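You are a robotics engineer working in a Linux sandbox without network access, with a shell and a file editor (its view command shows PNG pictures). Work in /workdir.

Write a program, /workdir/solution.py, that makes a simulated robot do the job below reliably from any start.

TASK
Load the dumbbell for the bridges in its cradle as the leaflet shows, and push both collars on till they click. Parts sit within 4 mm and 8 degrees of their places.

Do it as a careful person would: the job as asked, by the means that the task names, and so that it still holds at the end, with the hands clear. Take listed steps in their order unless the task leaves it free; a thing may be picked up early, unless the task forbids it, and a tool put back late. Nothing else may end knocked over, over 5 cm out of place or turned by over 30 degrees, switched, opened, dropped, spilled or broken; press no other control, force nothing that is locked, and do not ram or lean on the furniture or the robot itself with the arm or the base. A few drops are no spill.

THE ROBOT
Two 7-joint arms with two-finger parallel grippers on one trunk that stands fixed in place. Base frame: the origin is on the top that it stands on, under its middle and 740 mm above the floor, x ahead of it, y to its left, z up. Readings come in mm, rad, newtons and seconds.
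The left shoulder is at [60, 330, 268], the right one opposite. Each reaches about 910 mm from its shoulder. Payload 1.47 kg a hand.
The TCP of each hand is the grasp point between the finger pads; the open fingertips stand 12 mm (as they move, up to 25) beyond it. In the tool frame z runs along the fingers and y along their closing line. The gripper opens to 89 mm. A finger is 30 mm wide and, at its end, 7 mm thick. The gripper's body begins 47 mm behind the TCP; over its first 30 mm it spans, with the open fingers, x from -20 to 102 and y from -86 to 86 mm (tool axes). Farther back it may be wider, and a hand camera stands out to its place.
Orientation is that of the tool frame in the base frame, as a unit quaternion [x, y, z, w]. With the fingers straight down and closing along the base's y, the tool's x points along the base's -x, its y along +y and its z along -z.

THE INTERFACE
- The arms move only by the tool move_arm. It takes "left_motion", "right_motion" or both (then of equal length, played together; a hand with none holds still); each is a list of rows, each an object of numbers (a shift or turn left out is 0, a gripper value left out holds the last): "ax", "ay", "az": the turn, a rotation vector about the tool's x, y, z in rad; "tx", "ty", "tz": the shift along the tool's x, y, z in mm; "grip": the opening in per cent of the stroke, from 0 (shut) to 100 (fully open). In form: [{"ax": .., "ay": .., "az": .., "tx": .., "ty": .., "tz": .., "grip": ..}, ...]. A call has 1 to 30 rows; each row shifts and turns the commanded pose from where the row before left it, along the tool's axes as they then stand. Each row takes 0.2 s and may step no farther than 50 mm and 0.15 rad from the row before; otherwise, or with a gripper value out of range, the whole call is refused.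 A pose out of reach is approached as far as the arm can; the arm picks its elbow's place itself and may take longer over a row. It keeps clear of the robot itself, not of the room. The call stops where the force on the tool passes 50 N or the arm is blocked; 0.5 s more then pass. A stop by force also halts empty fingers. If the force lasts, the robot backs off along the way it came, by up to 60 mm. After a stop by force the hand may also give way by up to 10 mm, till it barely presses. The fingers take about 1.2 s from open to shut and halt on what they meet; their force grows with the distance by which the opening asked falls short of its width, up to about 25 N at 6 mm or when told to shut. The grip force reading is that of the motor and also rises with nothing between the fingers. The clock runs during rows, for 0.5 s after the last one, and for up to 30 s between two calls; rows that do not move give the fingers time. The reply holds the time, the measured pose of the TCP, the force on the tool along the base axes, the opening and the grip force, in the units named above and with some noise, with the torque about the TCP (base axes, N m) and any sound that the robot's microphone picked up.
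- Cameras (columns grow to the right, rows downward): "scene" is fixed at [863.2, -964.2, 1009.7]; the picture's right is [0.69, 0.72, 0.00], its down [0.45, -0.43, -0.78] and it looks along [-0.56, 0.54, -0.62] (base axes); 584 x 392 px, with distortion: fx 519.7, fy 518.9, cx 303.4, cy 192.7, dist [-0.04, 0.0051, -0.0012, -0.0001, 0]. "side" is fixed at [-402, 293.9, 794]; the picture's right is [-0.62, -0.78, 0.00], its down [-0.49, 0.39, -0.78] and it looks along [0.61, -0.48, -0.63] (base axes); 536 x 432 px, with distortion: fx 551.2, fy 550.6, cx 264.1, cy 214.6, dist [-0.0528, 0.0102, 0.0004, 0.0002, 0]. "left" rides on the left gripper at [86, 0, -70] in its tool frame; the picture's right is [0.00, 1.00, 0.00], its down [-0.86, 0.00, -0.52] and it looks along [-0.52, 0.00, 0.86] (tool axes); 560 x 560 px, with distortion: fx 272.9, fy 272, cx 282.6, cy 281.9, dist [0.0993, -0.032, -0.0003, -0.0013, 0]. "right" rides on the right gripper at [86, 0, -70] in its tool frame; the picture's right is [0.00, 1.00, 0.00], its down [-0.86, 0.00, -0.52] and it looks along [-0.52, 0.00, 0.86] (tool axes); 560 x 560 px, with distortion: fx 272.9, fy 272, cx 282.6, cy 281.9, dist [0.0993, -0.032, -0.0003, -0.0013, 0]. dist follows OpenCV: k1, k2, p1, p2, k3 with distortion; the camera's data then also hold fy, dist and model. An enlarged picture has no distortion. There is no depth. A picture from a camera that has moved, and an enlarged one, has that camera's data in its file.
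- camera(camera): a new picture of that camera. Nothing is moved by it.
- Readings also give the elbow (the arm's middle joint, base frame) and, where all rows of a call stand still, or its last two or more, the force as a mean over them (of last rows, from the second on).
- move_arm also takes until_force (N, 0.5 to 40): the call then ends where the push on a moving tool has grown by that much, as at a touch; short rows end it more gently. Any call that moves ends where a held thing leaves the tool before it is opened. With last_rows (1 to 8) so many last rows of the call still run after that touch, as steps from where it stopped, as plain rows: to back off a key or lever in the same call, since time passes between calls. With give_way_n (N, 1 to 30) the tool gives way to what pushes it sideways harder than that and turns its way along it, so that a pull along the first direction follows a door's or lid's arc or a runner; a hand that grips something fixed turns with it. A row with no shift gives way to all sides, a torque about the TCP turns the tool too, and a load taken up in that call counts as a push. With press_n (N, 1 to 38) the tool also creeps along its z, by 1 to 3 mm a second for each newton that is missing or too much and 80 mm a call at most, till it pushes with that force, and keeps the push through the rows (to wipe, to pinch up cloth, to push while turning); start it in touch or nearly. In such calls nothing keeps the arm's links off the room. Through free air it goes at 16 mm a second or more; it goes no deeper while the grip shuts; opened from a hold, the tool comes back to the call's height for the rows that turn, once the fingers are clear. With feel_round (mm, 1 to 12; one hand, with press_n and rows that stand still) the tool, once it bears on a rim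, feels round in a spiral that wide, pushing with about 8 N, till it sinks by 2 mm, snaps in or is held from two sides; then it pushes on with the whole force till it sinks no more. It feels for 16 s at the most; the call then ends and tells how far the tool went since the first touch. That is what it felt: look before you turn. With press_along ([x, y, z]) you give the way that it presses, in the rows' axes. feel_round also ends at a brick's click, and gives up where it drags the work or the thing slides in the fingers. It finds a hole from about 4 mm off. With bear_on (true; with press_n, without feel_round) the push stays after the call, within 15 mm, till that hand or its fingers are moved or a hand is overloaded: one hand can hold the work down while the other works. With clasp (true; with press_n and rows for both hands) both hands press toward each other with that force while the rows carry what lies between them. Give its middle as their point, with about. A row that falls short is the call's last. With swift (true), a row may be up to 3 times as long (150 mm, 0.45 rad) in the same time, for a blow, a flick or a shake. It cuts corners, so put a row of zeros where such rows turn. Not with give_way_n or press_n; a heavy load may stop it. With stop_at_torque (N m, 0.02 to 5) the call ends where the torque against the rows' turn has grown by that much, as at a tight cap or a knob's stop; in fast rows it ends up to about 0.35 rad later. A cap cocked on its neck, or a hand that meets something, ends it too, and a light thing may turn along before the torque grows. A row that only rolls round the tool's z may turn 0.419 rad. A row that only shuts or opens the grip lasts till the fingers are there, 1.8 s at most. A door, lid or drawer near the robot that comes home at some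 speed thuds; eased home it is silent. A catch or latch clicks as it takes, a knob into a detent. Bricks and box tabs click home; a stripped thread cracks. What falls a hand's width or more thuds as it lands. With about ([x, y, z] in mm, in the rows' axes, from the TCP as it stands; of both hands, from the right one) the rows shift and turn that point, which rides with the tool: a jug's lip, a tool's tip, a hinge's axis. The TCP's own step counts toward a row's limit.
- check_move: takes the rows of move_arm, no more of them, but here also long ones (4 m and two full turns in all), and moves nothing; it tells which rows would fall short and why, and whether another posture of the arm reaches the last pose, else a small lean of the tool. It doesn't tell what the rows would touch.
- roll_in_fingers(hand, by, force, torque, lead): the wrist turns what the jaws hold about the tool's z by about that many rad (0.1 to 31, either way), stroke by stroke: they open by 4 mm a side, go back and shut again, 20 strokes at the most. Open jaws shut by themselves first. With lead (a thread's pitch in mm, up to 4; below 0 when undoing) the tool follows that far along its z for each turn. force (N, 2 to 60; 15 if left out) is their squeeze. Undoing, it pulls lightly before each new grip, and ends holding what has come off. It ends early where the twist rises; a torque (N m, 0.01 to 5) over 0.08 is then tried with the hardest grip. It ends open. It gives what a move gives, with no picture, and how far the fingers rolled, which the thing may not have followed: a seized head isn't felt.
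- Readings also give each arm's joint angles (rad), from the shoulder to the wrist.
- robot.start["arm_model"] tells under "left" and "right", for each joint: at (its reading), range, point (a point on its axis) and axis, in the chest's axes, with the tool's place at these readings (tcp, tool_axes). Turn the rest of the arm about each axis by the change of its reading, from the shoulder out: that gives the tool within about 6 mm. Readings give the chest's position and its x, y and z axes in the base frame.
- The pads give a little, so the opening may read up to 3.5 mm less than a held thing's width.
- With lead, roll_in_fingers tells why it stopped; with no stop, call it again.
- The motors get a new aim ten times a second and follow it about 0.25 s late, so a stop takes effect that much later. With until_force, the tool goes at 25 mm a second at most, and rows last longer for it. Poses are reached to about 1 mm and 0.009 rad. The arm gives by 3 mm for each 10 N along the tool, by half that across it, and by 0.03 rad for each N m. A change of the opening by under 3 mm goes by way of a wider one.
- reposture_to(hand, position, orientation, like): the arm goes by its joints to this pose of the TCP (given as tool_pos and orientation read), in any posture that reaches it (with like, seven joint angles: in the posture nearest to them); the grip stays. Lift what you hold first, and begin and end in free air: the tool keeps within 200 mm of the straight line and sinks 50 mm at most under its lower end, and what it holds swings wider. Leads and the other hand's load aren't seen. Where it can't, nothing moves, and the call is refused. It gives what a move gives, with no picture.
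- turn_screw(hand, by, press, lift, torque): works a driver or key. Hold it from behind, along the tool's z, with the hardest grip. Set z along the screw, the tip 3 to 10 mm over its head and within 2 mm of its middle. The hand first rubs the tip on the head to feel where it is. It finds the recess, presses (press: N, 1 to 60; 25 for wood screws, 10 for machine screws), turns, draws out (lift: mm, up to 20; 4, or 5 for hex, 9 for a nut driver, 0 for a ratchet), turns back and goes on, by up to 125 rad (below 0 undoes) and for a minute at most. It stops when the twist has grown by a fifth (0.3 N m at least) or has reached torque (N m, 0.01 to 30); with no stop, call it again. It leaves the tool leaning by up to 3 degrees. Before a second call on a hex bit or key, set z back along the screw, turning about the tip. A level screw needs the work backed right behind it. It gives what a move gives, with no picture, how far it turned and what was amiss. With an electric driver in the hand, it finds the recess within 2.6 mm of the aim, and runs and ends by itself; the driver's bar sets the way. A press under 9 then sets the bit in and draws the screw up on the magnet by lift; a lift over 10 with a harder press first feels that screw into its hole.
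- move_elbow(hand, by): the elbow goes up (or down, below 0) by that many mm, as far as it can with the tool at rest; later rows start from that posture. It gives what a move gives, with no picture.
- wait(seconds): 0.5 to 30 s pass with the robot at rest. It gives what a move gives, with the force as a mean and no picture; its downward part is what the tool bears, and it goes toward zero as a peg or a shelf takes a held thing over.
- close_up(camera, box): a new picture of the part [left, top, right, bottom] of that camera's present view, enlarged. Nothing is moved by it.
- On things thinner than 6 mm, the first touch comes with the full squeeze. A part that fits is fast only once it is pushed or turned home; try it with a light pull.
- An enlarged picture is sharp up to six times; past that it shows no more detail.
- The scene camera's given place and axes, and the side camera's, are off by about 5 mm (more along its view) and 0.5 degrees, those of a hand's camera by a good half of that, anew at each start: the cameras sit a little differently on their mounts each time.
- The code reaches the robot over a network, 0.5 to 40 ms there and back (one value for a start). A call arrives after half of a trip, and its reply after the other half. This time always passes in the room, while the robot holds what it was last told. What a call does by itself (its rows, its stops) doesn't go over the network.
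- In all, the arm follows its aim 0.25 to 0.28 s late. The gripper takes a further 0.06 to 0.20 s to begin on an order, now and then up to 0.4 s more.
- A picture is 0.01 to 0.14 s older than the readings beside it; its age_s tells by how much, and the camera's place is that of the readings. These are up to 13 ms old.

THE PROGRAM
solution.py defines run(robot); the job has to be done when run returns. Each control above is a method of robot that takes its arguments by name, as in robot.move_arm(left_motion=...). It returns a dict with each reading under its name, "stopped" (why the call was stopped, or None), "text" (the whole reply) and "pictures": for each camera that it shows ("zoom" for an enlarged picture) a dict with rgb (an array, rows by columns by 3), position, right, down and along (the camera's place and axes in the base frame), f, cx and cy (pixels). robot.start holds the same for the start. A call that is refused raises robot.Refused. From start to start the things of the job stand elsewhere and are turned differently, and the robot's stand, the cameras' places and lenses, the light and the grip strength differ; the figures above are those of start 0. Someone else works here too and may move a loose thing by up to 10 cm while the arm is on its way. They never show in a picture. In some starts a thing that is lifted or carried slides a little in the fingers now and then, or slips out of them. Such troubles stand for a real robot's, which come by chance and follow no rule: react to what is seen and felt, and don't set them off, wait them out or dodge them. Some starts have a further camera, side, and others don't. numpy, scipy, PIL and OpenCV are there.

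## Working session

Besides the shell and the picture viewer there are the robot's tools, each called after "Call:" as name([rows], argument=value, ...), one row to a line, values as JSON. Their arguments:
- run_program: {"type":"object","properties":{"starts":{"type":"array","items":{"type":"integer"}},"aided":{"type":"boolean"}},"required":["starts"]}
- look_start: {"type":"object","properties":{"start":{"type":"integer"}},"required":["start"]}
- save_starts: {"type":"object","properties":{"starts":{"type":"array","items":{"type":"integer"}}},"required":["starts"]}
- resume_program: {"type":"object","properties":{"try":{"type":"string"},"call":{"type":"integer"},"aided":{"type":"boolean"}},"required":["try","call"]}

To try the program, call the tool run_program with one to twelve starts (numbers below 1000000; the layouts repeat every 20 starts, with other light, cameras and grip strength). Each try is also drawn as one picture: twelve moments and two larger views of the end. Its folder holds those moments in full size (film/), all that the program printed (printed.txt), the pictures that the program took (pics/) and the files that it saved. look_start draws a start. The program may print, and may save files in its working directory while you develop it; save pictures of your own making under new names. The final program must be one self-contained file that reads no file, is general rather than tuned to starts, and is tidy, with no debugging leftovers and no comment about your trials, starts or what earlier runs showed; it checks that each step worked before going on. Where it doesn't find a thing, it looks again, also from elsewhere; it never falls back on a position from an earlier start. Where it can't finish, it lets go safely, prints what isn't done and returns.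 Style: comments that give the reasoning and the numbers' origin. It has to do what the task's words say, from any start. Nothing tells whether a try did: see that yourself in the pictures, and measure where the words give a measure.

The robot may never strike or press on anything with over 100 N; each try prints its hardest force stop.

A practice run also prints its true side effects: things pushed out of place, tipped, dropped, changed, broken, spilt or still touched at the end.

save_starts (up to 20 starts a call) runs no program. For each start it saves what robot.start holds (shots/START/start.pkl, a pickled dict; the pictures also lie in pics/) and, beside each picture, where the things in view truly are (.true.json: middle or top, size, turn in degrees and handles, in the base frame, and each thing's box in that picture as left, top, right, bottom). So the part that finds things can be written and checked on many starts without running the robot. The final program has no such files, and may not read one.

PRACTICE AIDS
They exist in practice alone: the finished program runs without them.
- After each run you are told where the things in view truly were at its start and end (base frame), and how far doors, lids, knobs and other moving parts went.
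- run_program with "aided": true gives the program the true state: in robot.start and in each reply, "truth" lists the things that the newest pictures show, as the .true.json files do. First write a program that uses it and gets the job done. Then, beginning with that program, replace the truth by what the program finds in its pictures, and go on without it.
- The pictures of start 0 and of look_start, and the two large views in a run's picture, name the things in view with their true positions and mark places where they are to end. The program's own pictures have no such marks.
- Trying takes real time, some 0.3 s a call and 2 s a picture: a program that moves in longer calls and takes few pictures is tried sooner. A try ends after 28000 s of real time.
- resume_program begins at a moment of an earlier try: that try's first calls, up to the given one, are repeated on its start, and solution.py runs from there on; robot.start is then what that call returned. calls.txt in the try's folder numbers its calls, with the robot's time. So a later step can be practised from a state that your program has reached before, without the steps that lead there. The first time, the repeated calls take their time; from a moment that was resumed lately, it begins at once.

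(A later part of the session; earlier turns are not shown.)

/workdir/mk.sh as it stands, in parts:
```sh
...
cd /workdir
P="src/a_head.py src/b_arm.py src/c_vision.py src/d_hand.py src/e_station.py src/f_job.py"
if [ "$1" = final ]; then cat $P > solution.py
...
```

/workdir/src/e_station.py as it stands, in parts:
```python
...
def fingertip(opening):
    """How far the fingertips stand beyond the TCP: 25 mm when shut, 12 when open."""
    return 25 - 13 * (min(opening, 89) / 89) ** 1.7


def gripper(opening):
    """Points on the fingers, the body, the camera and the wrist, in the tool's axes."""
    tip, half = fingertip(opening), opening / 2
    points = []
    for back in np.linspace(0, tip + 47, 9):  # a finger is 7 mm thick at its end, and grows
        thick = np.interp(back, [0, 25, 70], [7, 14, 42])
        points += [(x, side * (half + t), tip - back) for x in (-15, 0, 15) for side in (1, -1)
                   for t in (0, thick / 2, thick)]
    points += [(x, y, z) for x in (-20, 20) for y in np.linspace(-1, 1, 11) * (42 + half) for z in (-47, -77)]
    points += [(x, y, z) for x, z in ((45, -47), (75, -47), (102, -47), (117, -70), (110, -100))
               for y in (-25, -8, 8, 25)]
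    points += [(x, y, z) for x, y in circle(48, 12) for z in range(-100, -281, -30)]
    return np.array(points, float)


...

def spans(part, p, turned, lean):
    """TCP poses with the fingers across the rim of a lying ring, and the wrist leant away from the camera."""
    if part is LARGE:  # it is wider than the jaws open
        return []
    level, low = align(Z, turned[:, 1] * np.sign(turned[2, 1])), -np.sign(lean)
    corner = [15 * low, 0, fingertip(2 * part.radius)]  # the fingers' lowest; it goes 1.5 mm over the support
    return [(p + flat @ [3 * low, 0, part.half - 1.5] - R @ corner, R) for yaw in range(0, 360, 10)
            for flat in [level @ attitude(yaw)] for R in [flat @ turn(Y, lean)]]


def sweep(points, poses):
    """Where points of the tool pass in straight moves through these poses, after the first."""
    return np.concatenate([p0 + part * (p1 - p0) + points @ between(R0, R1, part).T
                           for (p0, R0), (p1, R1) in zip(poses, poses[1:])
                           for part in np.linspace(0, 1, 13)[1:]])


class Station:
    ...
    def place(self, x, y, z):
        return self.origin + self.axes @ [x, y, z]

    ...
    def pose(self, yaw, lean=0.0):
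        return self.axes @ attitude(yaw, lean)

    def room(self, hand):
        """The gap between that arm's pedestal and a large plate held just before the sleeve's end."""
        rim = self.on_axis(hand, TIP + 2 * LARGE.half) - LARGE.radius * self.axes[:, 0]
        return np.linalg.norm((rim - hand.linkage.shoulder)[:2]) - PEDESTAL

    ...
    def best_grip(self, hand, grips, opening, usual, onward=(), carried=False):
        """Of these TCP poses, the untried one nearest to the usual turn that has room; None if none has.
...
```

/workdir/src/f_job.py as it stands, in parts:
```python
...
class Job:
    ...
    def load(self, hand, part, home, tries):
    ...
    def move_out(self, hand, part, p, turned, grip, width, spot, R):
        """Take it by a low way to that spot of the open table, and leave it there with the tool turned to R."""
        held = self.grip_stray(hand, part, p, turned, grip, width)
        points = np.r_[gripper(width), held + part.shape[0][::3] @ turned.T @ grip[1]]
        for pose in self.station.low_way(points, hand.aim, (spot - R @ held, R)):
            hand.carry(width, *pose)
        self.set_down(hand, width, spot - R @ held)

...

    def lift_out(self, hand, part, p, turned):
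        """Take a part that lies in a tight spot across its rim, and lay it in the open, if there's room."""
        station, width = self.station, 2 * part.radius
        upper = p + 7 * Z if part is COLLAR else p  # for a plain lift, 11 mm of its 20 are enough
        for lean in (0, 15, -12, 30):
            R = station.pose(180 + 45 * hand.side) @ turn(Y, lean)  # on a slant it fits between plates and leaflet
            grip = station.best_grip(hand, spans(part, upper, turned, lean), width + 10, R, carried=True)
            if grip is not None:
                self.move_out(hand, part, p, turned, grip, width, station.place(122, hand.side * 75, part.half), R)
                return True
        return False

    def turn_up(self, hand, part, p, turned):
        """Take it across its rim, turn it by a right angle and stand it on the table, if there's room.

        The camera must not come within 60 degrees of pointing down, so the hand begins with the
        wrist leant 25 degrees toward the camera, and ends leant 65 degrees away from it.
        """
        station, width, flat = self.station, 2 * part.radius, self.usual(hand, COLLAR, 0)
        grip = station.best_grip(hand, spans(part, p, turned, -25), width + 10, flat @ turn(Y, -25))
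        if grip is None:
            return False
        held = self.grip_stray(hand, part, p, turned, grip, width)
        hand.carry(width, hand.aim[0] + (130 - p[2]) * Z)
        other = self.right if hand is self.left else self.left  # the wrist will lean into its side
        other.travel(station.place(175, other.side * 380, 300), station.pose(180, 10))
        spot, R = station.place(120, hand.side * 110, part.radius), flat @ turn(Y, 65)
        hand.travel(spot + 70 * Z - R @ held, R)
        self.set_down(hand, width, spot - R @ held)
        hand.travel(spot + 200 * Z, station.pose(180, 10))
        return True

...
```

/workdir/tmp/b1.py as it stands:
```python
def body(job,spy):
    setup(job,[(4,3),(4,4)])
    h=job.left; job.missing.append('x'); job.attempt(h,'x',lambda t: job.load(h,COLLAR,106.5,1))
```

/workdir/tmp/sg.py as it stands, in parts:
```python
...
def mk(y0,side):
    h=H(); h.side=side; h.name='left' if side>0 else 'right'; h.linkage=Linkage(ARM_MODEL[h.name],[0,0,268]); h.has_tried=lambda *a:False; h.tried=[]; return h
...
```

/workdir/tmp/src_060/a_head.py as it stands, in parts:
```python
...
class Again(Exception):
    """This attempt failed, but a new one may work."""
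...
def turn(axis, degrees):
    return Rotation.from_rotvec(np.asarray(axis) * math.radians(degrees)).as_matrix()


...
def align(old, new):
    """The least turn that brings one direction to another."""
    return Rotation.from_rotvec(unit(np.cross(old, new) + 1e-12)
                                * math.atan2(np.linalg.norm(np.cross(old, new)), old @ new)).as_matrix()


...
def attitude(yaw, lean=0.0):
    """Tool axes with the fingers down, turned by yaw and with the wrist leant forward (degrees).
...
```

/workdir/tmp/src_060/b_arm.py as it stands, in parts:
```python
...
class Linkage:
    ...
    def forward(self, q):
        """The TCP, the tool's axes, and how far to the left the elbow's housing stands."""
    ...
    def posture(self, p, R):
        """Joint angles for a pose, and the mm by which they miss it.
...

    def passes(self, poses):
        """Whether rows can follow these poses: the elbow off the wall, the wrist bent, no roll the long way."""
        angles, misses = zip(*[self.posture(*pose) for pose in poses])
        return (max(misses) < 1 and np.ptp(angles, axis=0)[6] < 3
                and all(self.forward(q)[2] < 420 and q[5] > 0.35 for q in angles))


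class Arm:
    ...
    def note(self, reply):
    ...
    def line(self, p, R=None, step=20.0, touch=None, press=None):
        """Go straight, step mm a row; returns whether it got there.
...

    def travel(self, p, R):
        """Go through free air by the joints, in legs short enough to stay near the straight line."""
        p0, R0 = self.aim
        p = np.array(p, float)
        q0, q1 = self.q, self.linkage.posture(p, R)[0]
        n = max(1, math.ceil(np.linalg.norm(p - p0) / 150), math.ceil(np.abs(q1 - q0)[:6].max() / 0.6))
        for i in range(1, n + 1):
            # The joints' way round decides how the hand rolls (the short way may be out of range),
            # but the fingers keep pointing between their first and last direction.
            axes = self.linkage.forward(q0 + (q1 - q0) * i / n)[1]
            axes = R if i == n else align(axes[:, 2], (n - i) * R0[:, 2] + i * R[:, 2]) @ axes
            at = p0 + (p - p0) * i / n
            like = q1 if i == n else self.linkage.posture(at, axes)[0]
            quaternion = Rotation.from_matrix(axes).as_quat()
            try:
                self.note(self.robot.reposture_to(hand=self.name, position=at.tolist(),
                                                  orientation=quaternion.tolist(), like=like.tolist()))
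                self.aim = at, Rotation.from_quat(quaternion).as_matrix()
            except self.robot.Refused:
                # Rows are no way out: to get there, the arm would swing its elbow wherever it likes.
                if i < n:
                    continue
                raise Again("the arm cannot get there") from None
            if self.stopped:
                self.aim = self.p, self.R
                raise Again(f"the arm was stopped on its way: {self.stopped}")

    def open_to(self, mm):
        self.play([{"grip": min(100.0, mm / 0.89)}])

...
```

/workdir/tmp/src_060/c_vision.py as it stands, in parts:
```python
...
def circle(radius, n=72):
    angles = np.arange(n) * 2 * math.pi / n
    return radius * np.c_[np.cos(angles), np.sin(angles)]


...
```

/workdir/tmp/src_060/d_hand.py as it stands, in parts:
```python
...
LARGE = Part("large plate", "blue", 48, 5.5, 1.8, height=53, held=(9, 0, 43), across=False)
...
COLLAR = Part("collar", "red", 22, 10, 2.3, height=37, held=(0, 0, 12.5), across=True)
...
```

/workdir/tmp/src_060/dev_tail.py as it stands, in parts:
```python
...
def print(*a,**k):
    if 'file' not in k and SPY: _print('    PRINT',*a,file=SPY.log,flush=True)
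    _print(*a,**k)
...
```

```bash
cd /workdir && cat > tmp/qs.py <<'E'
exec(open('tmp/sg.py').read().split("if __name__=='__main__':\n  for")[0])
import glob,collections
np.set_printoptions(precision=2,suppress=True,linewidth=200)
rows=[];ref=collections.Counter()
for f in sorted(glob.glob('runs/0[3-6]*/log.txt')):
    run=f.split('/')[1]
    if int(run[:3])<35: continue
    prev=None
    for l in open(f):
        m=re.match(r'(\d+) \d+s (repo|move) ([lr]) \[(.*?)\].* q \[(.*?)\] W(\d+)',l)
        if m:
            q=np.array(m[5].split(),float); rows.append((run,int(m[1]),m[2],m[3],np.array(m[4].split(','),float),q,int(m[6]))); prev=rows[-1]
        elif 'reposture_to REFUSED' in l: ref[run]+=1; print('REF',run,l.split()[0],prev[3],prev[4],prev[5]) if int(run[:3])<60 else 0
pickle.dump(rows,open('tmp/qs.pkl','wb'))
for hand in 'lr':
  for kind in ('repo','move'):
    Q=np.array([r[5] for r in rows if r[2]==kind and r[3]==hand])
    print(hand,kind,len(Q)); print(np.percentile(Q,[0,0.1,1,50,99,99.9,100],axis=0))
print('high W repo')
for r in rows:
    if r[2]=='repo' and r[3]=='l' and r[6]>425: print(r)
E
python tmp/qs.py | cut -c1-220 | head -150
```

```text
REF 035_start308 104 l [252.1 134.4 164.8] [-0.02 -1.01  0.84  2.8   0.69  1.15  1.44]
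REF 035_start308 147 l [234.5 140.7 164.5] [-0.03 -1.16  0.87  2.83  0.76  1.27  1.4 ]
REF 035_start308 192 l [245.6 145.7 164.7] [-0.02 -1.08  0.82  2.83  0.71  1.2   1.4 ]
REF 045_start440 427 l [132.6  52.  139.6] [-0.67 -0.89  1.31  2.55 -2.   -1.35 -1.24]
REF 045_start440 429 l [155.2  40.9 132. ] [-0.86 -0.93  1.54  2.24 -2.18 -1.39  0.34]
REF 045_start440 431 l [177.1  28.8 125.4] [-1.06 -1.03  1.76  1.9  -2.37 -1.5   2.07]
REF 045_start440 433 l [191.4  20.5 121.2] [-1.18 -1.09  1.93  1.67 -2.53 -1.56  3.05]
REF 045_start440 435 l [191.3  20.6 121.3] [-1.18 -1.09  1.93  1.67 -2.53 -1.56  3.05]
REF 046_start440 15 l [182.7  96.3 145. ] [ 0.01 -0.97  0.82  2.82  0.94  1.34  1.49]
REF 046_start440 35 l [182.4  96.3 145.1] [ 0.01 -0.96  0.82  2.82  0.94  1.34  1.48]
REF 046_start440 54 l [182.9  96.3 144.5] [ 0.01 -0.96  0.82  2.82  0.94  1.34  1.49]
REF 046_start440 73 l [182.5  96.6 145.2] [ 0.01 -0.96  0.82  2.82  0.94  1.34  1.48]
REF 046_start440 92 l [182.9  95.9 144.8] [ 0.01 -0.96  0.82  2.82  0.94  1.34  1.49]
REF 046_start440 111 l [182.5  96.4 144.6] [ 0.01 -0.96  0.83  2.82  0.94  1.34  1.48]
REF 046_start440 131 l [182.8  96.4 145.6] [ 0.01 -0.96  0.82  2.82  0.94  1.34  1.49]
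REF 046_start440 150 l [182.2  96.4 144.9] [ 0.01 -0.97  0.82  2.82  0.94  1.34  1.49]
REF 048_start440 15 l [182.8  96.3 145.1] [ 0.01 -0.97  0.83  2.82  0.94  1.34  1.48]
REF 049_start440 15 l [185.5  93.5 145. ] [ 0.   -0.86  0.82  2.77  0.88  1.32  1.37]
REF 053_start468 508 l [238.4 173.8 147.6] [-0.12 -0.99  0.63  2.91  0.78  1.28  1.48]
REF 059_start509 15 l [235.6 175.3 200.2] [-0.14 -0.89  0.64  2.67  0.52  1.47  1.7 ]
l repo 2932
[[-1.43 -1.66 -0.97  1.22 -3.   -1.6  -2.9 ]
 [-1.35 -1.3  -0.7   1.49 -2.9  -1.6  -2.57]
 [-0.44 -0.98 -0.05  1.72 -2.38 -1.16 -1.57]
 [-0.08 -0.64  0.61  2.47  0.41  1.38  0.26]
 [ 1.2   0.21  0.98  2.96  0.79  1.63  2.57]
 [ 1.46  0.69  1.53  3.01  1.04  2.    2.86]
 [ 1.67  0.97  1.88  3.1   1.28  2.21  2.88]]
l move 6912
[[-1.21 -1.53 -0.39  0.95 -3.   -1.65 -3.07]
 [-1.18 -1.24 -0.25  1.29 -2.53 -1.56 -2.91]
 [-0.34 -0.95 -0.01  1.72 -1.25  0.41 -2.33]
 [ 0.09 -0.51  0.7   2.69  0.53  1.09  0.4 ]
 [ 1.22  0.29  1.1   3.1   0.89  1.59  2.63]
 [ 1.43  0.96  1.89  3.13  1.37  1.96  3.05]
 [ 1.48  1.1   1.93  3.13  1.53  2.15  3.07]]
r repo 2215
[[-0.93 -1.15 -0.36  1.08 -1.02  0.59 -2.85]
 [-0.9  -1.03 -0.35  1.78 -0.77  0.68 -2.82]
 [-0.49 -0.93 -0.15  1.99 -0.35  0.87 -1.5 ]
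 [ 0.39 -0.66  0.    2.64  0.07  1.36  0.47]
 [ 1.34  0.34  0.29  3.    0.4   1.68  2.82]
 [ 1.45  0.83  0.59  3.07  0.8   1.99  2.85]
 [ 1.59  0.91  1.15  3.08  0.85  2.04  2.85]]
r move 5573
[[-1.5  -1.9  -1.5   1.17 -1.56  0.35 -3.07]
 [-1.23 -1.73 -1.47  1.79 -1.26  0.37 -2.93]
 [-0.5  -0.95 -0.32  1.94 -0.96  0.52 -2.67]
 [ 0.52 -0.6   0.04  2.9   0.26  1.12  0.64]
 [ 1.44  0.63  0.46  3.13  0.79  1.63  2.85]
 [ 2.05  1.03  1.01  3.14  1.18  1.95  2.87]
 [ 2.21  1.04  1.12  3.16  1.31  2.09  2.87]]
high W repo
('035_start308', 106, 'repo', 'l', array([207.2, 104.6,  92.9]), array([ 1.11, -0.51,  0.34,  3.04, -0.92,  0.69,  2.17]), 426)
('035_start308', 149, 'repo', 'l', array([189.3, 111.4,  93.3]), array([ 1.59, -0.52, -0.08,  3.04, -1.03,  0.9 ,  2.3 ]), 433)
('035_start308', 194, 'repo', 'l', array([200.8, 117.1,  93.3]), array([ 1.05, -0.62,  0.47,  3.1 , -0.75,  0.66,  2.07]), 443)
('045_start440', 470, 'repo', 'l', array([215.2,  37. , 187.3]), array([ 1.04, -0.79,  0.25,  3.  , -0.65,  0.48,  1.27]), 501)
('045_start440', 473, 'repo', 'l', array([218.3,  40. , 187.5]), array([ 1.03, -0.79,  0.26,  3.  , -0.63,  0.5 ,  1.25]), 501)
('061_start509', 147, 'repo', 'l', array([111.6, 168. , 209.2]), array([ 0.64, -1.53,  0.32,  2.97,  0.47,  1.59,  1.68]), 553)
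```

```bash
cd /workdir && cat > tmp/qs2.py <<'E'
exec(open('tmp/sg.py').read().split("if __name__=='__main__':\n  for")[0])
import multiprocessing as mp
np.set_printoptions(precision=2,suppress=True,linewidth=200)
rows=pickle.load(open('tmp/qs.pkl','rb')); L=mk(0,1).linkage
left=[r for r in rows if r[3]=='l' and int(r[0][:3])>=50]
pairs=[(a,b) for a,b in zip(left,left[1:]) if a[0]==b[0] and b[2]=='repo']
def f(ab):
    a,b=ab
    W=max(L.forward(a[5]+t*(b[5]-a[5]))[2] for t in np.linspace(0,1,11))
    p,R,_=L.forward(b[5]); like,_=L.posture(p,R)
    return W,np.abs(like-b[5]).max(),np.abs(b[5]-a[5])[:6].max(),like
if __name__=='__main__':
    with mp.Pool(2) as P: out=P.map(f,pairs,chunksize=50)
    A=np.array([o[:3] for o in out]); print(len(A)); print(np.percentile(A,[50,90,99,99.9,100],axis=0))
    for k in (0,1,2):
        print('worst by',k)
        for i in np.argsort(-A[:,k])[:8]: print(A[i],pairs[i][1][:2],pairs[i][0][5],pairs[i][1][5],out[i][3])
    q0=np.array([0.01,-1.66,0.88,2.92,0.89,1.71,1.21]);q1=np.array([2.12,-0.49,-0.24,2.89,-0.53,1.13,2.61])
    print([round(L.forward(q0+t*(q1-q0))[2]) for t in np.linspace(0,1,11)])
    M=[r for r in left if r[2]=='move']; print('rows W',np.percentile([r[6] for r in M],[50,99,99.9,100]))
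    for r in sorted(M,key=lambda r:-r[6])[:10]: print(r)
E
time python tmp/qs2.py | cut -c1-240; grep -l -E 'leant|hardest press' runs/0[4-6]*/log.txt
```

```text
881
[[351.55   0.02   0.22]
 [377.56   0.06   0.51]
 [393.85   0.19   1.01]
 [554.44   0.36   1.07]
 [554.44   0.73   1.14]]
worst by 0
[554.44   0.02   0.83] ('061_start509', 150) [ 0.64 -1.53  0.32  2.97  0.47  1.59  1.68] [-0.19 -1.2   0.54  2.71  0.59  1.67  0.55] [-0.17 -1.19  0.53  2.71  0.58  1.66  0.56]
[554.44   0.73   0.63] ('061_start509', 147) [ 0.01 -1.66  0.88  2.92  0.89  1.71  1.21] [ 0.64 -1.53  0.32  2.97  0.47  1.59  1.68] [-0.09 -1.84  0.52  2.89  0.77  2.06  1.12]
[417.36   0.01   1.04] ('053_start468', 65) [ 0.99 -0.34  0.22  2.51  0.27  1.04 -0.53] [-0.05 -0.85  0.82  2.55  0.67  1.48 -0.7 ] [-0.04 -0.85  0.82  2.55  0.67  1.48 -0.7 ]
[417.19   0.01   1.03] ('053_start474', 97) [ 0.98 -0.34  0.23  2.52  0.28  1.04 -0.53] [-0.05 -0.86  0.82  2.55  0.67  1.48 -0.69] [-0.04 -0.86  0.82  2.55  0.67  1.48 -0.69]
[409.2    0.01   0.92] ('058_start504', 68) [ 0.86 -0.36  0.35  2.51  0.32  1.06 -0.56] [-0.06 -0.86  0.82  2.55  0.67  1.48 -0.68] [-0.05 -0.85  0.81  2.55  0.66  1.47 -0.67]
[408.81   0.01   0.91] ('053_start464', 65) [ 0.86 -0.35  0.34  2.52  0.32  1.05 -0.56] [-0.05 -0.86  0.82  2.55  0.67  1.47 -0.69] [-0.04 -0.86  0.82  2.55  0.67  1.47 -0.69]
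[406.72   0.     0.87] ('053_start471', 89) [ 0.82 -0.36  0.38  2.51  0.34  1.06 -0.58] [-0.05 -0.86  0.81  2.55  0.67  1.48 -0.69] [-0.05 -0.86  0.81  2.55  0.67  1.48 -0.69]
[398.1    0.     0.31] ('051_start448', 83) [ 0.24 -0.78  0.65  2.74  0.64  1.4   0.46] [-0.07 -0.74  0.77  2.72  0.67  1.5   1.8 ] [-0.07 -0.74  0.77  2.72  0.67  1.5   1.8 ]
worst by 1
[554.44   0.73   0.63] ('061_start509', 147) [ 0.01 -1.66  0.88  2.92  0.89  1.71  1.21] [ 0.64 -1.53  0.32  2.97  0.47  1.59  1.68] [-0.09 -1.84  0.52  2.89  0.77  2.06  1.12]
[349.08   0.31   0.36] ('053_start460', 4) [ 0.45  0.2   0.29  1.36 -0.06  1.58 -2.41] [ 0.57 -0.04  0.32  1.72  0.01  1.46 -0.69] [ 0.88 -0.04  0.02  1.72 -0.    1.46 -0.68]
[351.55   0.3    0.34] ('053_start468', 5) [ 0.45  0.18  0.28  1.39 -0.05  1.58 -2.42] [ 0.56 -0.05  0.32  1.73  0.01  1.46 -0.7 ] [ 0.86 -0.05  0.03  1.73 -0.    1.46 -0.69]
[351.55   0.3    0.35] ('058_start505', 4) [ 0.45  0.19  0.29  1.38 -0.05  1.58 -2.42] [ 0.56 -0.05  0.32  1.73  0.01  1.46 -0.7 ] [ 0.86 -0.05  0.03  1.73 -0.    1.46 -0.69]
[355.86   0.26   0.33] ('053_start474', 4) [ 0.46  0.15  0.24  1.42 -0.04  1.57 -2.44] [ 0.57 -0.07  0.3   1.75  0.02  1.46 -0.7 ] [ 0.83 -0.07  0.05  1.75  0.    1.46 -0.69]
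[334.87   0.24   0.29] ('053_start465', 4) [ 0.7   0.16  0.22  1.41 -0.04  1.57 -2.23] [ 0.77 -0.02  0.24  1.7   0.01  1.47 -0.58] [ 1.01 -0.02  0.    1.7   0.01  1.47 -0.58]
[303.15   0.23   0.16] ('053_start477', 14) [ 1.01  0.09  0.21  2.05  0.2   1.09 -0.45] [1.06 0.   0.23 2.21 0.1  0.95 1.24] [ 1.29  0.   -0.    2.21  0.1   0.95  1.24]
[322.08   0.21   0.13] ('053_start477', 17) [1.06 0.   0.23 2.21 0.1  0.95 1.24] [ 0.96 -0.03  0.21  2.18  0.23  1.08  2.64] [ 1.17 -0.03 -0.    2.18  0.22  1.08  2.65]
worst by 2
[394.01   0.02   1.14] ('050_start445', 47) [ 1.22 -0.17  0.05  2.37  0.21  1.   -0.43] [ 0.08 -0.61  0.83  2.45  0.58  1.32 -0.48] [ 0.06 -0.62  0.85  2.45  0.59  1.33 -0.49]
[378.8    0.02   1.06] ('050_start445', 32) [ 0.08 -0.48  0.8   2.05  0.34  1.45  0.71] [ 1.14 -0.08  0.03  1.84 -0.    1.39  1.12] [ 1.16 -0.08  0.01  1.84 -0.    1.39  1.12]
[389.4    0.03   1.05] ('058_start509', 475) [ 1.04 -0.09  0.01  2.17 -0.07  1.45  1.41] [-0.01 -0.56  0.77  2.4   0.49  1.35  0.49] [-0.04 -0.57  0.79  2.4   0.5   1.36  0.48]
[391.18   0.02   1.05] ('058_start505', 86) [ 1.12 -0.18  0.13  2.35  0.22  1.03 -0.44] [ 0.07 -0.61  0.83  2.44  0.58  1.33 -0.48] [ 0.05 -0.62  0.84  2.44  0.59  1.34 -0.49]
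[417.36   0.01   1.04] ('053_start468', 65) [ 0.99 -0.34  0.22  2.51  0.27  1.04 -0.53] [-0.05 -0.85  0.82  2.55  0.67  1.48 -0.7 ] [-0.04 -0.85  0.82  2.55  0.67  1.48 -0.7 ]
[417.19   0.01   1.03] ('053_start474', 97) [ 0.98 -0.34  0.23  2.52  0.28  1.04 -0.53] [-0.05 -0.86  0.82  2.55  0.67  1.48 -0.69] [-0.04 -0.86  0.82  2.55  0.67  1.48 -0.69]
[391.18   0.03   1.02] ('053_start462', 42) [-0.08 -0.59  0.79  2.16  0.44  1.49  0.53] [ 0.94 -0.2   0.17  1.96  0.04  1.38  1.1 ] [ 0.97 -0.2   0.14  1.96  0.03  1.38  1.1 ]
[390.21   0.02   1.02] ('053_start469', 65) [ 1.1  -0.18  0.15  2.37  0.23  1.02 -0.45] [ 0.08 -0.61  0.83  2.45  0.58  1.32 -0.48] [ 0.06 -0.62  0.85  2.45  0.59  1.33 -0.49]
[347, 418, 478, 522, 548, 555, 542, 514, 483, 445, 403]
rows W [344.  395.  416.2 553. ]
('061_start509', 148, 'move', 'l', array([111.5, 168. , 209.1]), array([ 0.64, -1.53,  0.32,  2.97,  0.47,  1.59,  1.68]), 553)
('061_start509', 149, 'move', 'l', array([111.5, 168. , 209.1]), array([ 0.64, -1.53,  0.32,  2.97,  0.47,  1.59,  1.68]), 553)
('051_start448', 69, 'move', 'l', array([129.4, 141.6, 105.2]), array([ 0.3 , -0.82,  0.7 ,  2.93,  0.74,  1.27,  0.4 ]), 403)
('051_start448', 72, 'move', 'l', array([129.7, 139.7, 105.6]), array([ 0.3 , -0.81,  0.7 ,  2.92,  0.74,  1.27,  0.4 ]), 402)
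('051_start448', 73, 'move', 'l', array([130.4, 141. , 105.1]), array([ 0.3 , -0.81,  0.7 ,  2.93,  0.74,  1.27,  0.4 ]), 402)
('053_start474', 125, 'move', 'l', array([122.2, 142.6, 118.2]), array([ 0.25, -0.94,  0.74,  2.92,  0.78,  1.4 ,  0.38]), 400)
('053_start471', 308, 'move', 'l', array([130. , 144.1, 102.2]), array([ 0.28, -0.83,  0.73,  2.94,  0.76,  1.28,  0.39]), 399)
('053_start471', 312, 'move', 'l', array([129.3, 142.4, 102.7]), array([ 0.28, -0.83,  0.73,  2.94,  0.76,  1.28,  0.39]), 399)
('053_start471', 381, 'move', 'l', array([130.6, 143.3, 105.1]), array([ 0.27, -0.84,  0.73,  2.93,  0.76,  1.29,  0.38]), 399)
('053_start474', 124, 'move', 'l', array([122.5, 143.2, 117.9]), array([ 0.25, -0.94,  0.74,  2.92,  0.78,  1.4 ,  0.37]), 399)
runs/045_start440/log.txt
runs/046_start440/log.txt
runs/061_start509/log.txt
real	1m13.626s
user	2m20.215s
sys	0m0.156s
```

```bash
cd /workdir && cat > tmp/qs3.py <<'E'
exec(open('tmp/sg.py').read().split("if __name__=='__main__':\n  for")[0])
np.set_printoptions(precision=2,suppress=True,linewidth=200)
rows=pickle.load(open('tmp/qs.pkl','rb'))
def joints(L,q):
    turns = Rotation.from_rotvec(L.axes * (q - L.at)[:, None]).as_matrix()
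    R,t=np.eye(3),np.zeros(3); out=[]
    for point,step in zip(L.points,turns):
        out.append(R@point+t); t=t+R@(point-step@point); R=R@step
    return np.array(out+[R@L.tcp+t]),R@L.tool
def seg(a,b,c,d):
    s=np.linspace(0,1,21)[:,None]; A=a+s*(b-a); B=c+s*(d-c)
    return np.linalg.norm(A[:,None]-B[None],axis=2).min()
def feat(L,q):
    J,R=joints(L,q); S=J[0]; foot=S*[1,1,0]
    return np.array([np.linalg.norm((J[7]-250*R[:,2]-S)[:2]), np.linalg.norm(J[4]-S), np.linalg.norm((J[4]-S)[:2]), J[4][2], seg(J[4],J[4],S,J[2]), seg(J[6],J[7],foot,S), seg(J[3],J[4],foot,S), np.linalg.norm(J[7]+R@[110,0,-85]-S)])
print('wristXY  |J5-S|  J5xy  J5z  J5-upper  hand-ped  fore-ped cam-S')
for hand,side in (('l',1),('r',-1)):
    L=mk(0,side).linkage
    for kind in ('repo','move'):
        rs=[r for r in rows if r[3]==hand and r[2]==kind]
        F=np.array([feat(L,r[5]) for r in rs]); print(hand,kind); print(np.percentile(F,[0,0.2,1,5],axis=0))
L=mk(0,1).linkage
for q in ([-0.05,-1.,0.84,3.02,1.03,1.49,0.5],[0.18,-1.82,1.13,2.98,1.19,1.91,1.21],[0.01,-1.66,0.88,2.92,0.89,1.71,1.21],[2.12,-0.49,-0.24,2.89,-0.53,1.13,2.61]): print(feat(L,np.array(q)))
E
time python tmp/qs3.py
```

```text
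wristXY  |J5-S|  J5xy  J5z  J5-upper  hand-ped  fore-ped cam-S
l repo
[[129.81 151.39  70.36 260.19 151.39 158.18 127.35 125.12]
 [201.14 181.06 146.67 272.55 181.06 181.68 153.68 158.06]
 [220.8  192.97 154.41 348.76 192.97 192.05 163.56 170.32]
 [252.84 250.75 186.56 394.63 250.75 216.14 208.74 198.29]]
l move
[[129.81 142.56  70.36 192.02 142.56 152.83 119.37 125.12]
 [200.28 142.56 137.94 197.26 142.56 181.94 119.37 162.85]
 [210.62 151.39 140.91 261.26 151.39 185.75 127.35 169.06]
 [227.45 192.97 171.41 289.07 192.97 196.97 163.56 182.45]]
r repo
[[183.08 157.18 113.01 258.43 157.18 139.43 132.51 146.99]
 [206.99 163.11 131.37 260.01 163.11 156.65 137.78 148.69]
 [218.2  180.96 143.63 323.2  180.96 167.02 153.59 150.46]
 [228.24 222.56 154.59 364.27 222.56 182.13 187.5  171.71]]
r move
[[180.93 133.7  110.16 191.21 133.7  101.48 110.87 144.46]
 [198.23 139.53 125.69 193.48 139.53 107.66 116.47 148.08]
 [200.2  142.46 127.78 205.05 142.46 116.76 119.27 149.69]
 [209.44 157.2  136.62 298.9  157.2  146.45 132.53 158.45]]
[210.85 175.11 157.86 343.79 175.11 191.19 148.42 266.21]
[198.77 187.01 166.99 352.19 187.01 198.73 158.64 181.37]
[190.66 204.86 157.28 399.27 204.86 196.44 173.39 175.04]
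[265.86 213.77 198.15 348.22 213.77 206.68 180.72 201.32]
real	0m4.230s
user	0m4.247s
sys	0m0.096s
```

```bash
cd /workdir && python - <<'E'
b=open('src/b_arm.py').read()
old=b[b.index("    def travel(self"):b.index("    def open_to(")]
new='''    def leg(self, p, R, like):
        """One move by the joints, to the posture nearest to like; returns whether there was a way."""
        if self.linkage.swings_out(self.q, like):
            return False
        quaternion = Rotation.from_matrix(R).as_quat()
        try:
            self.note(self.robot.reposture_to(hand=self.name, position=p.tolist(),
                                              orientation=quaternion.tolist(), like=like.tolist()))
        except self.robot.Refused:
            return False
        if self.stopped:
            self.aim = self.p, self.R
            raise Again(f"the arm was stopped on its way: {self.stopped}")
        self.aim = p, Rotation.from_quat(quaternion).as_matrix()
        return True

    def travel(self, p, R):
        """Go through free air by the joints, in legs short enough to stay near the straight line."""
        p0, R0 = self.aim
        p = np.array(p, float)
        q0, q1 = self.q, self.linkage.posture(p, R)[0]
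        n = max(1, math.ceil(np.linalg.norm(p - p0) / 150), math.ceil(np.abs(q1 - q0)[:6].max() / 0.6))
        for i in range(1, n):
            # The joints' way round decides how the hand rolls (the short way may be out of range),
            # but the fingers keep pointing between their first and last direction.
            axes = self.linkage.forward(q0 + (q1 - q0) * i / n)[1]
            at, axes = p0 + (p - p0) * i / n, align(axes[:, 2], (n - i) * R0[:, 2] + i * R[:, 2]) @ axes
            self.leg(at, axes, self.linkage.posture(at, axes)[0])
        # Rows are no way out: to get there, the arm would swing its elbow wherever it likes.
        if not self.leg(p, R, q1):
            raise Again("the arm cannot get there")

'''
b=b.replace(old,new)
b=b.replace('''    def passes(self, poses):''','''    def swings_out(self, q0, q1):
        """Whether a move by the joints takes the elbow out past y = 450: it meets the wall at about 500."""
        elbows = [self.forward(q0 + part * (q1 - q0))[2] for part in np.linspace(0, 1, 11)]
        return max(elbows) > max(450, elbows[0])

    def passes(self, poses):''')
open('src/b_arm.py','w').write(b)

e=open('src/e_station.py').read()
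e=e.replace('''    points += [(x, y, z) for x, y in circle(48, 12) for z in range(-100, -281, -30)]''','''    points += [(x, y, -77) for x, y in circle(40, 12)]
    points += [(x, y, z) for x, y in circle(48, 12) for z in range(-100, -281, -30)]''')
old=e[e.index("def spans("):e.index("def sweep(")]
new='''def spans(part, p, turned, lean, cant=0):
    """TCP poses with the fingers across the rim of a lying ring.

    The wrist leans away from the camera by lean, and toward one of the fingers by cant.
    """
    if part is LARGE:  # it is wider than the jaws open
        return []
    level, low = align(Z, turned[:, 1] * np.sign(turned[2, 1])), -np.sign(lean)
    corner = [15 * low, 0, fingertip(2 * part.radius)]  # the fingers' lowest; it goes 1.5 mm over the support
    return [(p + flat @ [3 * low, 0, part.half - 1.5] - R @ corner, R) for yaw in range(0, 360, 10)
            for flat in [level @ attitude(yaw)] for R in [flat @ turn(X, cant) @ turn(Y, lean)]]


'''
e=e.replace(old,new); open('src/e_station.py','w').write(e)

s=open('src/f_job.py').read()
old=s[s.index("    def lift_out(self"):s.index("    def turn_up(self")]
new='''    def lift_out(self, hand, part, p, turned):
        """Take a part that lies in a tight spot across its rim, and lay it in the open, if there's room."""
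        station, width = self.station, 2 * part.radius
        # A collar is tall enough to be gripped 6 mm higher, which leaves room for a cant.
        upper, cants = (p + 6 * Z, (-10, 0, 10)) if part is COLLAR else (p, (0,))
        grips = [grip for lean in (-12, 0, 15, 30) for cant in cants for grip in spans(part, upper, turned, lean, cant)]
        slant = station.pose(180 + 45 * hand.side)  # so turned, the hand fits between the plates and the leaflet
        grip = station.best_grip(hand, grips, width + 10, slant, carried=True)
        if grip is not None:
            R = align(turned[:, 1] * np.sign(turned[2, 1]), Z) @ grip[1]
            R = align(R[:, 0] * [1, 1, 0], slant[:, 0]) @ R
            self.move_out(hand, part, p, turned, grip, width, station.place(122, hand.side * 75, part.half), R)
        return grip is not None

'''
s=s.replace(old,new); open('src/f_job.py','w').write(s)
E
python tmp/po.py | tail -14; time python tmp/cov5.py
```

```text
 [ 0.    0.    1.  ]]
[ 0.61  0.04  0.22  1.59 -0.01  1.51 -2.31] [390.7 -26.7 369.8]
t [132.72 152.75  93.24] z [-0.39 -0.22 -0.89] x [ 0.77  0.45 -0.45] q [-0.05 -1.    0.84  3.02  1.03  1.49  0.5 ] 338 q2 [ 0.25 -0.54  0.9   3.09  1.26  0.95  0.53] wrist 198 room -1.9
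t [132.72 122.74  93.54] z [-0.39  0.2  -0.9 ] x [ 0.77 -0.46 -0.44] q [ 0.42 -0.36  0.61  2.75  0.45  1.16  0.15] 373 q2 [ 1.01 -0.15  0.11  2.89  0.4   0.81  0.25] wrist 281 room -2.2
l [119.56 127.04 101.1 ] z [-0.16  0.1  -0.98] x [ 0.64  0.77 -0.03] q [ 0.11 -1.19  1.09  2.86  0.98  1.52  1.24] 348 q2 [ 0.75 -0.39  0.63  3.03  0.6   0.67  1.67] wrist 238 room 1.5
l [102.27 125.21 103.7 ] z [ 0.06  0.23 -0.97] x [0.34 0.91 0.24] q [ 0.1  -1.78  1.24  2.77  1.09  1.93  1.61] 338 q2 [ 1.17 -0.35  0.29  3.02  0.01  0.68  2.64] wrist 248 room 7.6
l [ 65.82 132.33  97.36] z [ 0.48  0.11 -0.87] x [0.72 0.51 0.47] q [ 2.06 -0.52 -0.09  2.94 -0.51  1.11  2.88] 417 q2 [ 1.5  -0.32  0.29  3.05 -0.6   0.72  2.86] wrist 231 room 2.1
l [123.2  134.86 100.91] z [-0.2   0.02 -0.98] x [ 0.17  0.98 -0.02] q [ 0.07 -1.26  1.05  2.92  1.03  1.58  1.66] 344 q2 [ 0.53 -0.52  0.87  3.06  0.92  0.76  1.92] wrist 222 room 1.3
l [ 68.6  121.96  97.38] z [ 0.47  0.14 -0.87] x [ 0.88 -0.08  0.47] q [ 2.25 -0.48 -0.34  2.88 -0.6   1.15  2.3 ] 389 q2 [ 1.82 -0.25 -0.1   2.99 -0.72  0.79  2.3 ] wrist 244 room 2.7
l [109.17 124.61 103.5 ] z [-0.07  0.25 -0.97] x [-0.16  0.95  0.25] q [ 0.16 -1.16  1.17  2.78  0.87  1.51  2.27] 352 q2 [ 0.8  -0.36  0.63  2.98  0.35  0.75  2.82] wrist 256 room 7.3
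l [101.08 122.09 101.7 ] z [ 0.03  0.15 -0.99] x [ 0.94 -0.34 -0.02] q [ 0.12 -1.78  1.22  2.82  1.14  1.92  0.04] 348 q2 [ 1.06 -0.38  0.44  3.06  0.2   0.59  0.93] wrist 237 room 2.8
l [128.02 134.57 101.37] z [-0.3   0.13 -0.94] x [-0.44  0.86  0.26] q [ 0.12 -0.81  0.95  2.83  0.77  1.35  2.48] 354 q2 [ 0.67 -0.34  0.54  2.99  0.58  0.79  2.75] wrist 250 room 1.4
l [122.37  99.66  95.99] z [-0.18  0.49 -0.85] x [0.1  0.87 0.48] q [ 1.28 -0.09 -0.    2.55  0.03  1.23  2.78] 328 q2 [ 1.29 -0.01 -0.    2.72  0.04  0.98  2.77] wrist 330 room -1.9
l [125.06 142.24 101.78] z [-0.29  0.04 -0.96] x [ 0.59 -0.77 -0.21] q [ 0.06 -1.04  0.97  2.9   0.91  1.48 -0.62] 348 q2 [ 0.42 -0.52  0.88  3.03  0.91  0.88 -0.45] wrist 227 room 0.6
-50 1 S C flat; columns (75, 135, 160, 185, 210)
 122 t####  tt###
  30 #dlll  #tttt
   5 #dllt  #tttt
 -20 #Xllt  #lltt
 -45 #Xltt  #lltt
 -80 #Xttt  #Xttt
-50 -1 S C flat; columns (75, 135, 160, 185, 210)
 122 t####  tt###
  30 #dddX  #tttt
   5 #XXX#  #lllt
 -20 #XXX#  #XXt#
 -45 #XX##  #XXX#
 -80 llX##  lllX#
0 -1 S C flat; columns (75, 135, 160, 185, 210)
 122 t####  tt###
  30 #llll  #tttt
   5 #Xllt  #lttt
 -20 #Xllt  #lltt
 -45 #lllt  #lltt
 -80 #lllX  Xltll
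-100 -1 S C flat; columns (75, 135, 160, 185, 210)
 122 t####  tt###
  30 #XXX#  #dttt
   5 #X###  #XX##
 -20 #X###  #X###
 -45 #####  #X###
 -80 l####  lX###
real	2m9.841s
user	3m56.127s
sys	0m0.152s
```

```bash
cd /workdir && python - <<'E'
b=open('src/b_arm.py').read()
b=b.replace('''        return (max(misses) < 1 and np.ptp(angles, axis=0)[6] < 3
''','''        return (max(misses) < 1 and np.ptp(angles, axis=0)[6] < 3 and not any(map(self.swings_out, angles, angles[1:]))
''')
open('src/b_arm.py','w').write(b)
E
python tmp/po.py | tail -12;  python res.py 058_start509 tmp/b1.py
```

```text
t [132.72 152.75  93.24] z [-0.39 -0.22 -0.89] x [ 0.77  0.45 -0.45] q [-0.05 -1.    0.84  3.02  1.03  1.49  0.5 ] 338 q2 [ 0.25 -0.54  0.9   3.09  1.26  0.95  0.53] wrist 198 room -1.9
t [132.72 122.74  93.54] z [-0.39  0.2  -0.9 ] x [ 0.77 -0.46 -0.44] q [ 0.42 -0.36  0.61  2.75  0.45  1.16  0.15] 373 q2 [ 1.01 -0.15  0.11  2.89  0.4   0.81  0.25] wrist 281 room -2.2
l [119.56 127.04 101.1 ] z [-0.16  0.1  -0.98] x [ 0.64  0.77 -0.03] q [ 0.11 -1.19  1.09  2.86  0.98  1.52  1.24] 348 q2 [ 0.75 -0.39  0.63  3.03  0.6   0.67  1.67] wrist 238 room 1.5
l [ 65.82 132.33  97.36] z [ 0.48  0.11 -0.87] x [0.72 0.51 0.47] q [ 2.06 -0.52 -0.09  2.94 -0.51  1.11  2.88] 417 q2 [ 1.5  -0.32  0.29  3.05 -0.6   0.72  2.86] wrist 231 room 2.1
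l [118.   119.45 101.82] z [-0.1   0.29 -0.95] x [0.38 0.89 0.23] q [ 0.57 -0.54  0.75  2.79  0.38  1.13  2.16] 389 q2 [ 1.12 -0.24  0.19  2.94  0.09  0.76  2.42] wrist 272 room 1.7
l [106.85 124.4  103.57] z [-0.03  0.25 -0.97] x [0.01 0.97 0.25] q [ 0.13 -1.34  1.21  2.77  0.95  1.63  2.05] 346 q2 [ 1.02 -0.33  0.4   3.    0.17  0.71  2.81] wrist 255 room 7.4
l [ 68.6  121.96  97.38] z [ 0.47  0.14 -0.87] x [ 0.88 -0.08  0.47] q [ 2.25 -0.48 -0.34  2.88 -0.6   1.15  2.3 ] 389 q2 [ 1.82 -0.25 -0.1   2.99 -0.72  0.79  2.3 ] wrist 244 room 2.7
l [123.2  140.66 100.85] z [-0.2  -0.04 -0.98] x [-0.17  0.98 -0.  ] q [ 0.04 -1.41  1.04  2.97  1.1   1.69  1.94] 338 q2 [ 0.4  -0.69  1.05  3.08  1.15  0.89  2.11] wrist 207 room 1.4
l [125.49 139.8  101.79] z [-0.26 -0.15 -0.95] x [ 0.29  0.93 -0.22] q [ 0.   -1.35  0.97  3.01  1.13  1.67  1.35] 335 q2 [ 0.33 -0.74  1.06  3.09  1.3   0.97  1.44] wrist 198 room 1.6
l [113.53 126.2  103.35] z [-0.16  0.21 -0.96] x [-0.48  0.84  0.26] q [ 0.17 -0.99  1.09  2.8   0.82  1.42  2.62] 355 q2 [ 0.41 -0.5   1.03  2.96  0.71  0.87  2.84] wrist 255 room 7.3
l [134.43 107.34  95.55] z [-0.34  0.41 -0.85] x [-0.2   0.85  0.49] q [ 0.81 -0.11  0.31  2.57  0.17  1.22  2.88] 342 q2 [ 1.11 -0.02  0.06  2.74  0.19  0.97  2.89] wrist 323 room 1.2
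l [115.03 136.34 103.62] z [-0.23  0.03 -0.97] x [ 0.96 -0.17 -0.23] q [ 0.06 -1.27  1.04  2.91  1.03  1.62  0.09] 344 q2 [ 0.47 -0.6   0.95  3.05  0.99  0.88  0.31] wrist 220 room -1.5
1369 solution.py
[124.8984352531646, -49.78506788873906, 0.0]
```

Call:
resume_program(try="057_start509", call=349, aided=true)

```text
start 509: the program ran to its end; ended at 778 s after 163 calls; force stops 0; side effects: none; picture: runs/062_start509/film.png
truly, at the start (base frame, mm): dumbbell bar middle [236.0, -44.0, 20.0], turned 176.0 degrees; large weight plate middle [248.0, 136.0, 53.0], turned 180.0 degrees; large weight plate middle [248.0, 182.0, 53.0], turned -180.0 degrees; small weight plate middle [247.0, 228.0, 43.0], turned 180.0 degrees; large weight plate middle [248.0, -236.0, 53.0], turned 180.0 degrees; large weight plate middle [248.0, -282.0, 53.0], turned 180.0 degrees; small weight plate middle [243.0, -328.0, 43.0], turned 0.0 degrees; lock collar middle [243.0, 274.0, 37.0], turned 180.0 degrees; lock collar middle [243.0, -374.0, 37.0], turned 0.0 degrees; leaflet middle [413.0, -34.0, 133.0], turned -91.0 degrees; leaflet middle [671.0, -50.0, 133.0], turned 90.0 degrees
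truly, at the end (base frame, mm): dumbbell bar middle [124.0, -49.0, 62.0], turned 180.0 degrees; large weight plate middle [124.0, 21.0, 60.0], turned 180.0 degrees; large weight plate middle [124.0, 32.0, 60.0], turned 180.0 degrees; small weight plate middle [124.0, 42.0, 60.0], turned 180.0 degrees; large weight plate middle [124.0, -120.0, 60.0], turned 180.0 degrees; large weight plate middle [124.0, -131.0, 60.0], turned 180.0 degrees; small weight plate middle [124.0, -141.0, 61.0], turned 180.0 degrees; lock collar middle [124.0, 58.0, 62.0], turned 0.0 degrees; lock collar middle [124.0, -157.0, 62.0], turned 180.0 degrees; leaflet middle [413.0, -34.0, 133.0], turned -91.0 degrees
x: the arm cannot get there
x: the fingers met something on their way in
x: the collar first had to be moved to where it can be gripped
x: the collar first had to be moved to where it can be gripped
calls 160 maxW 472
```

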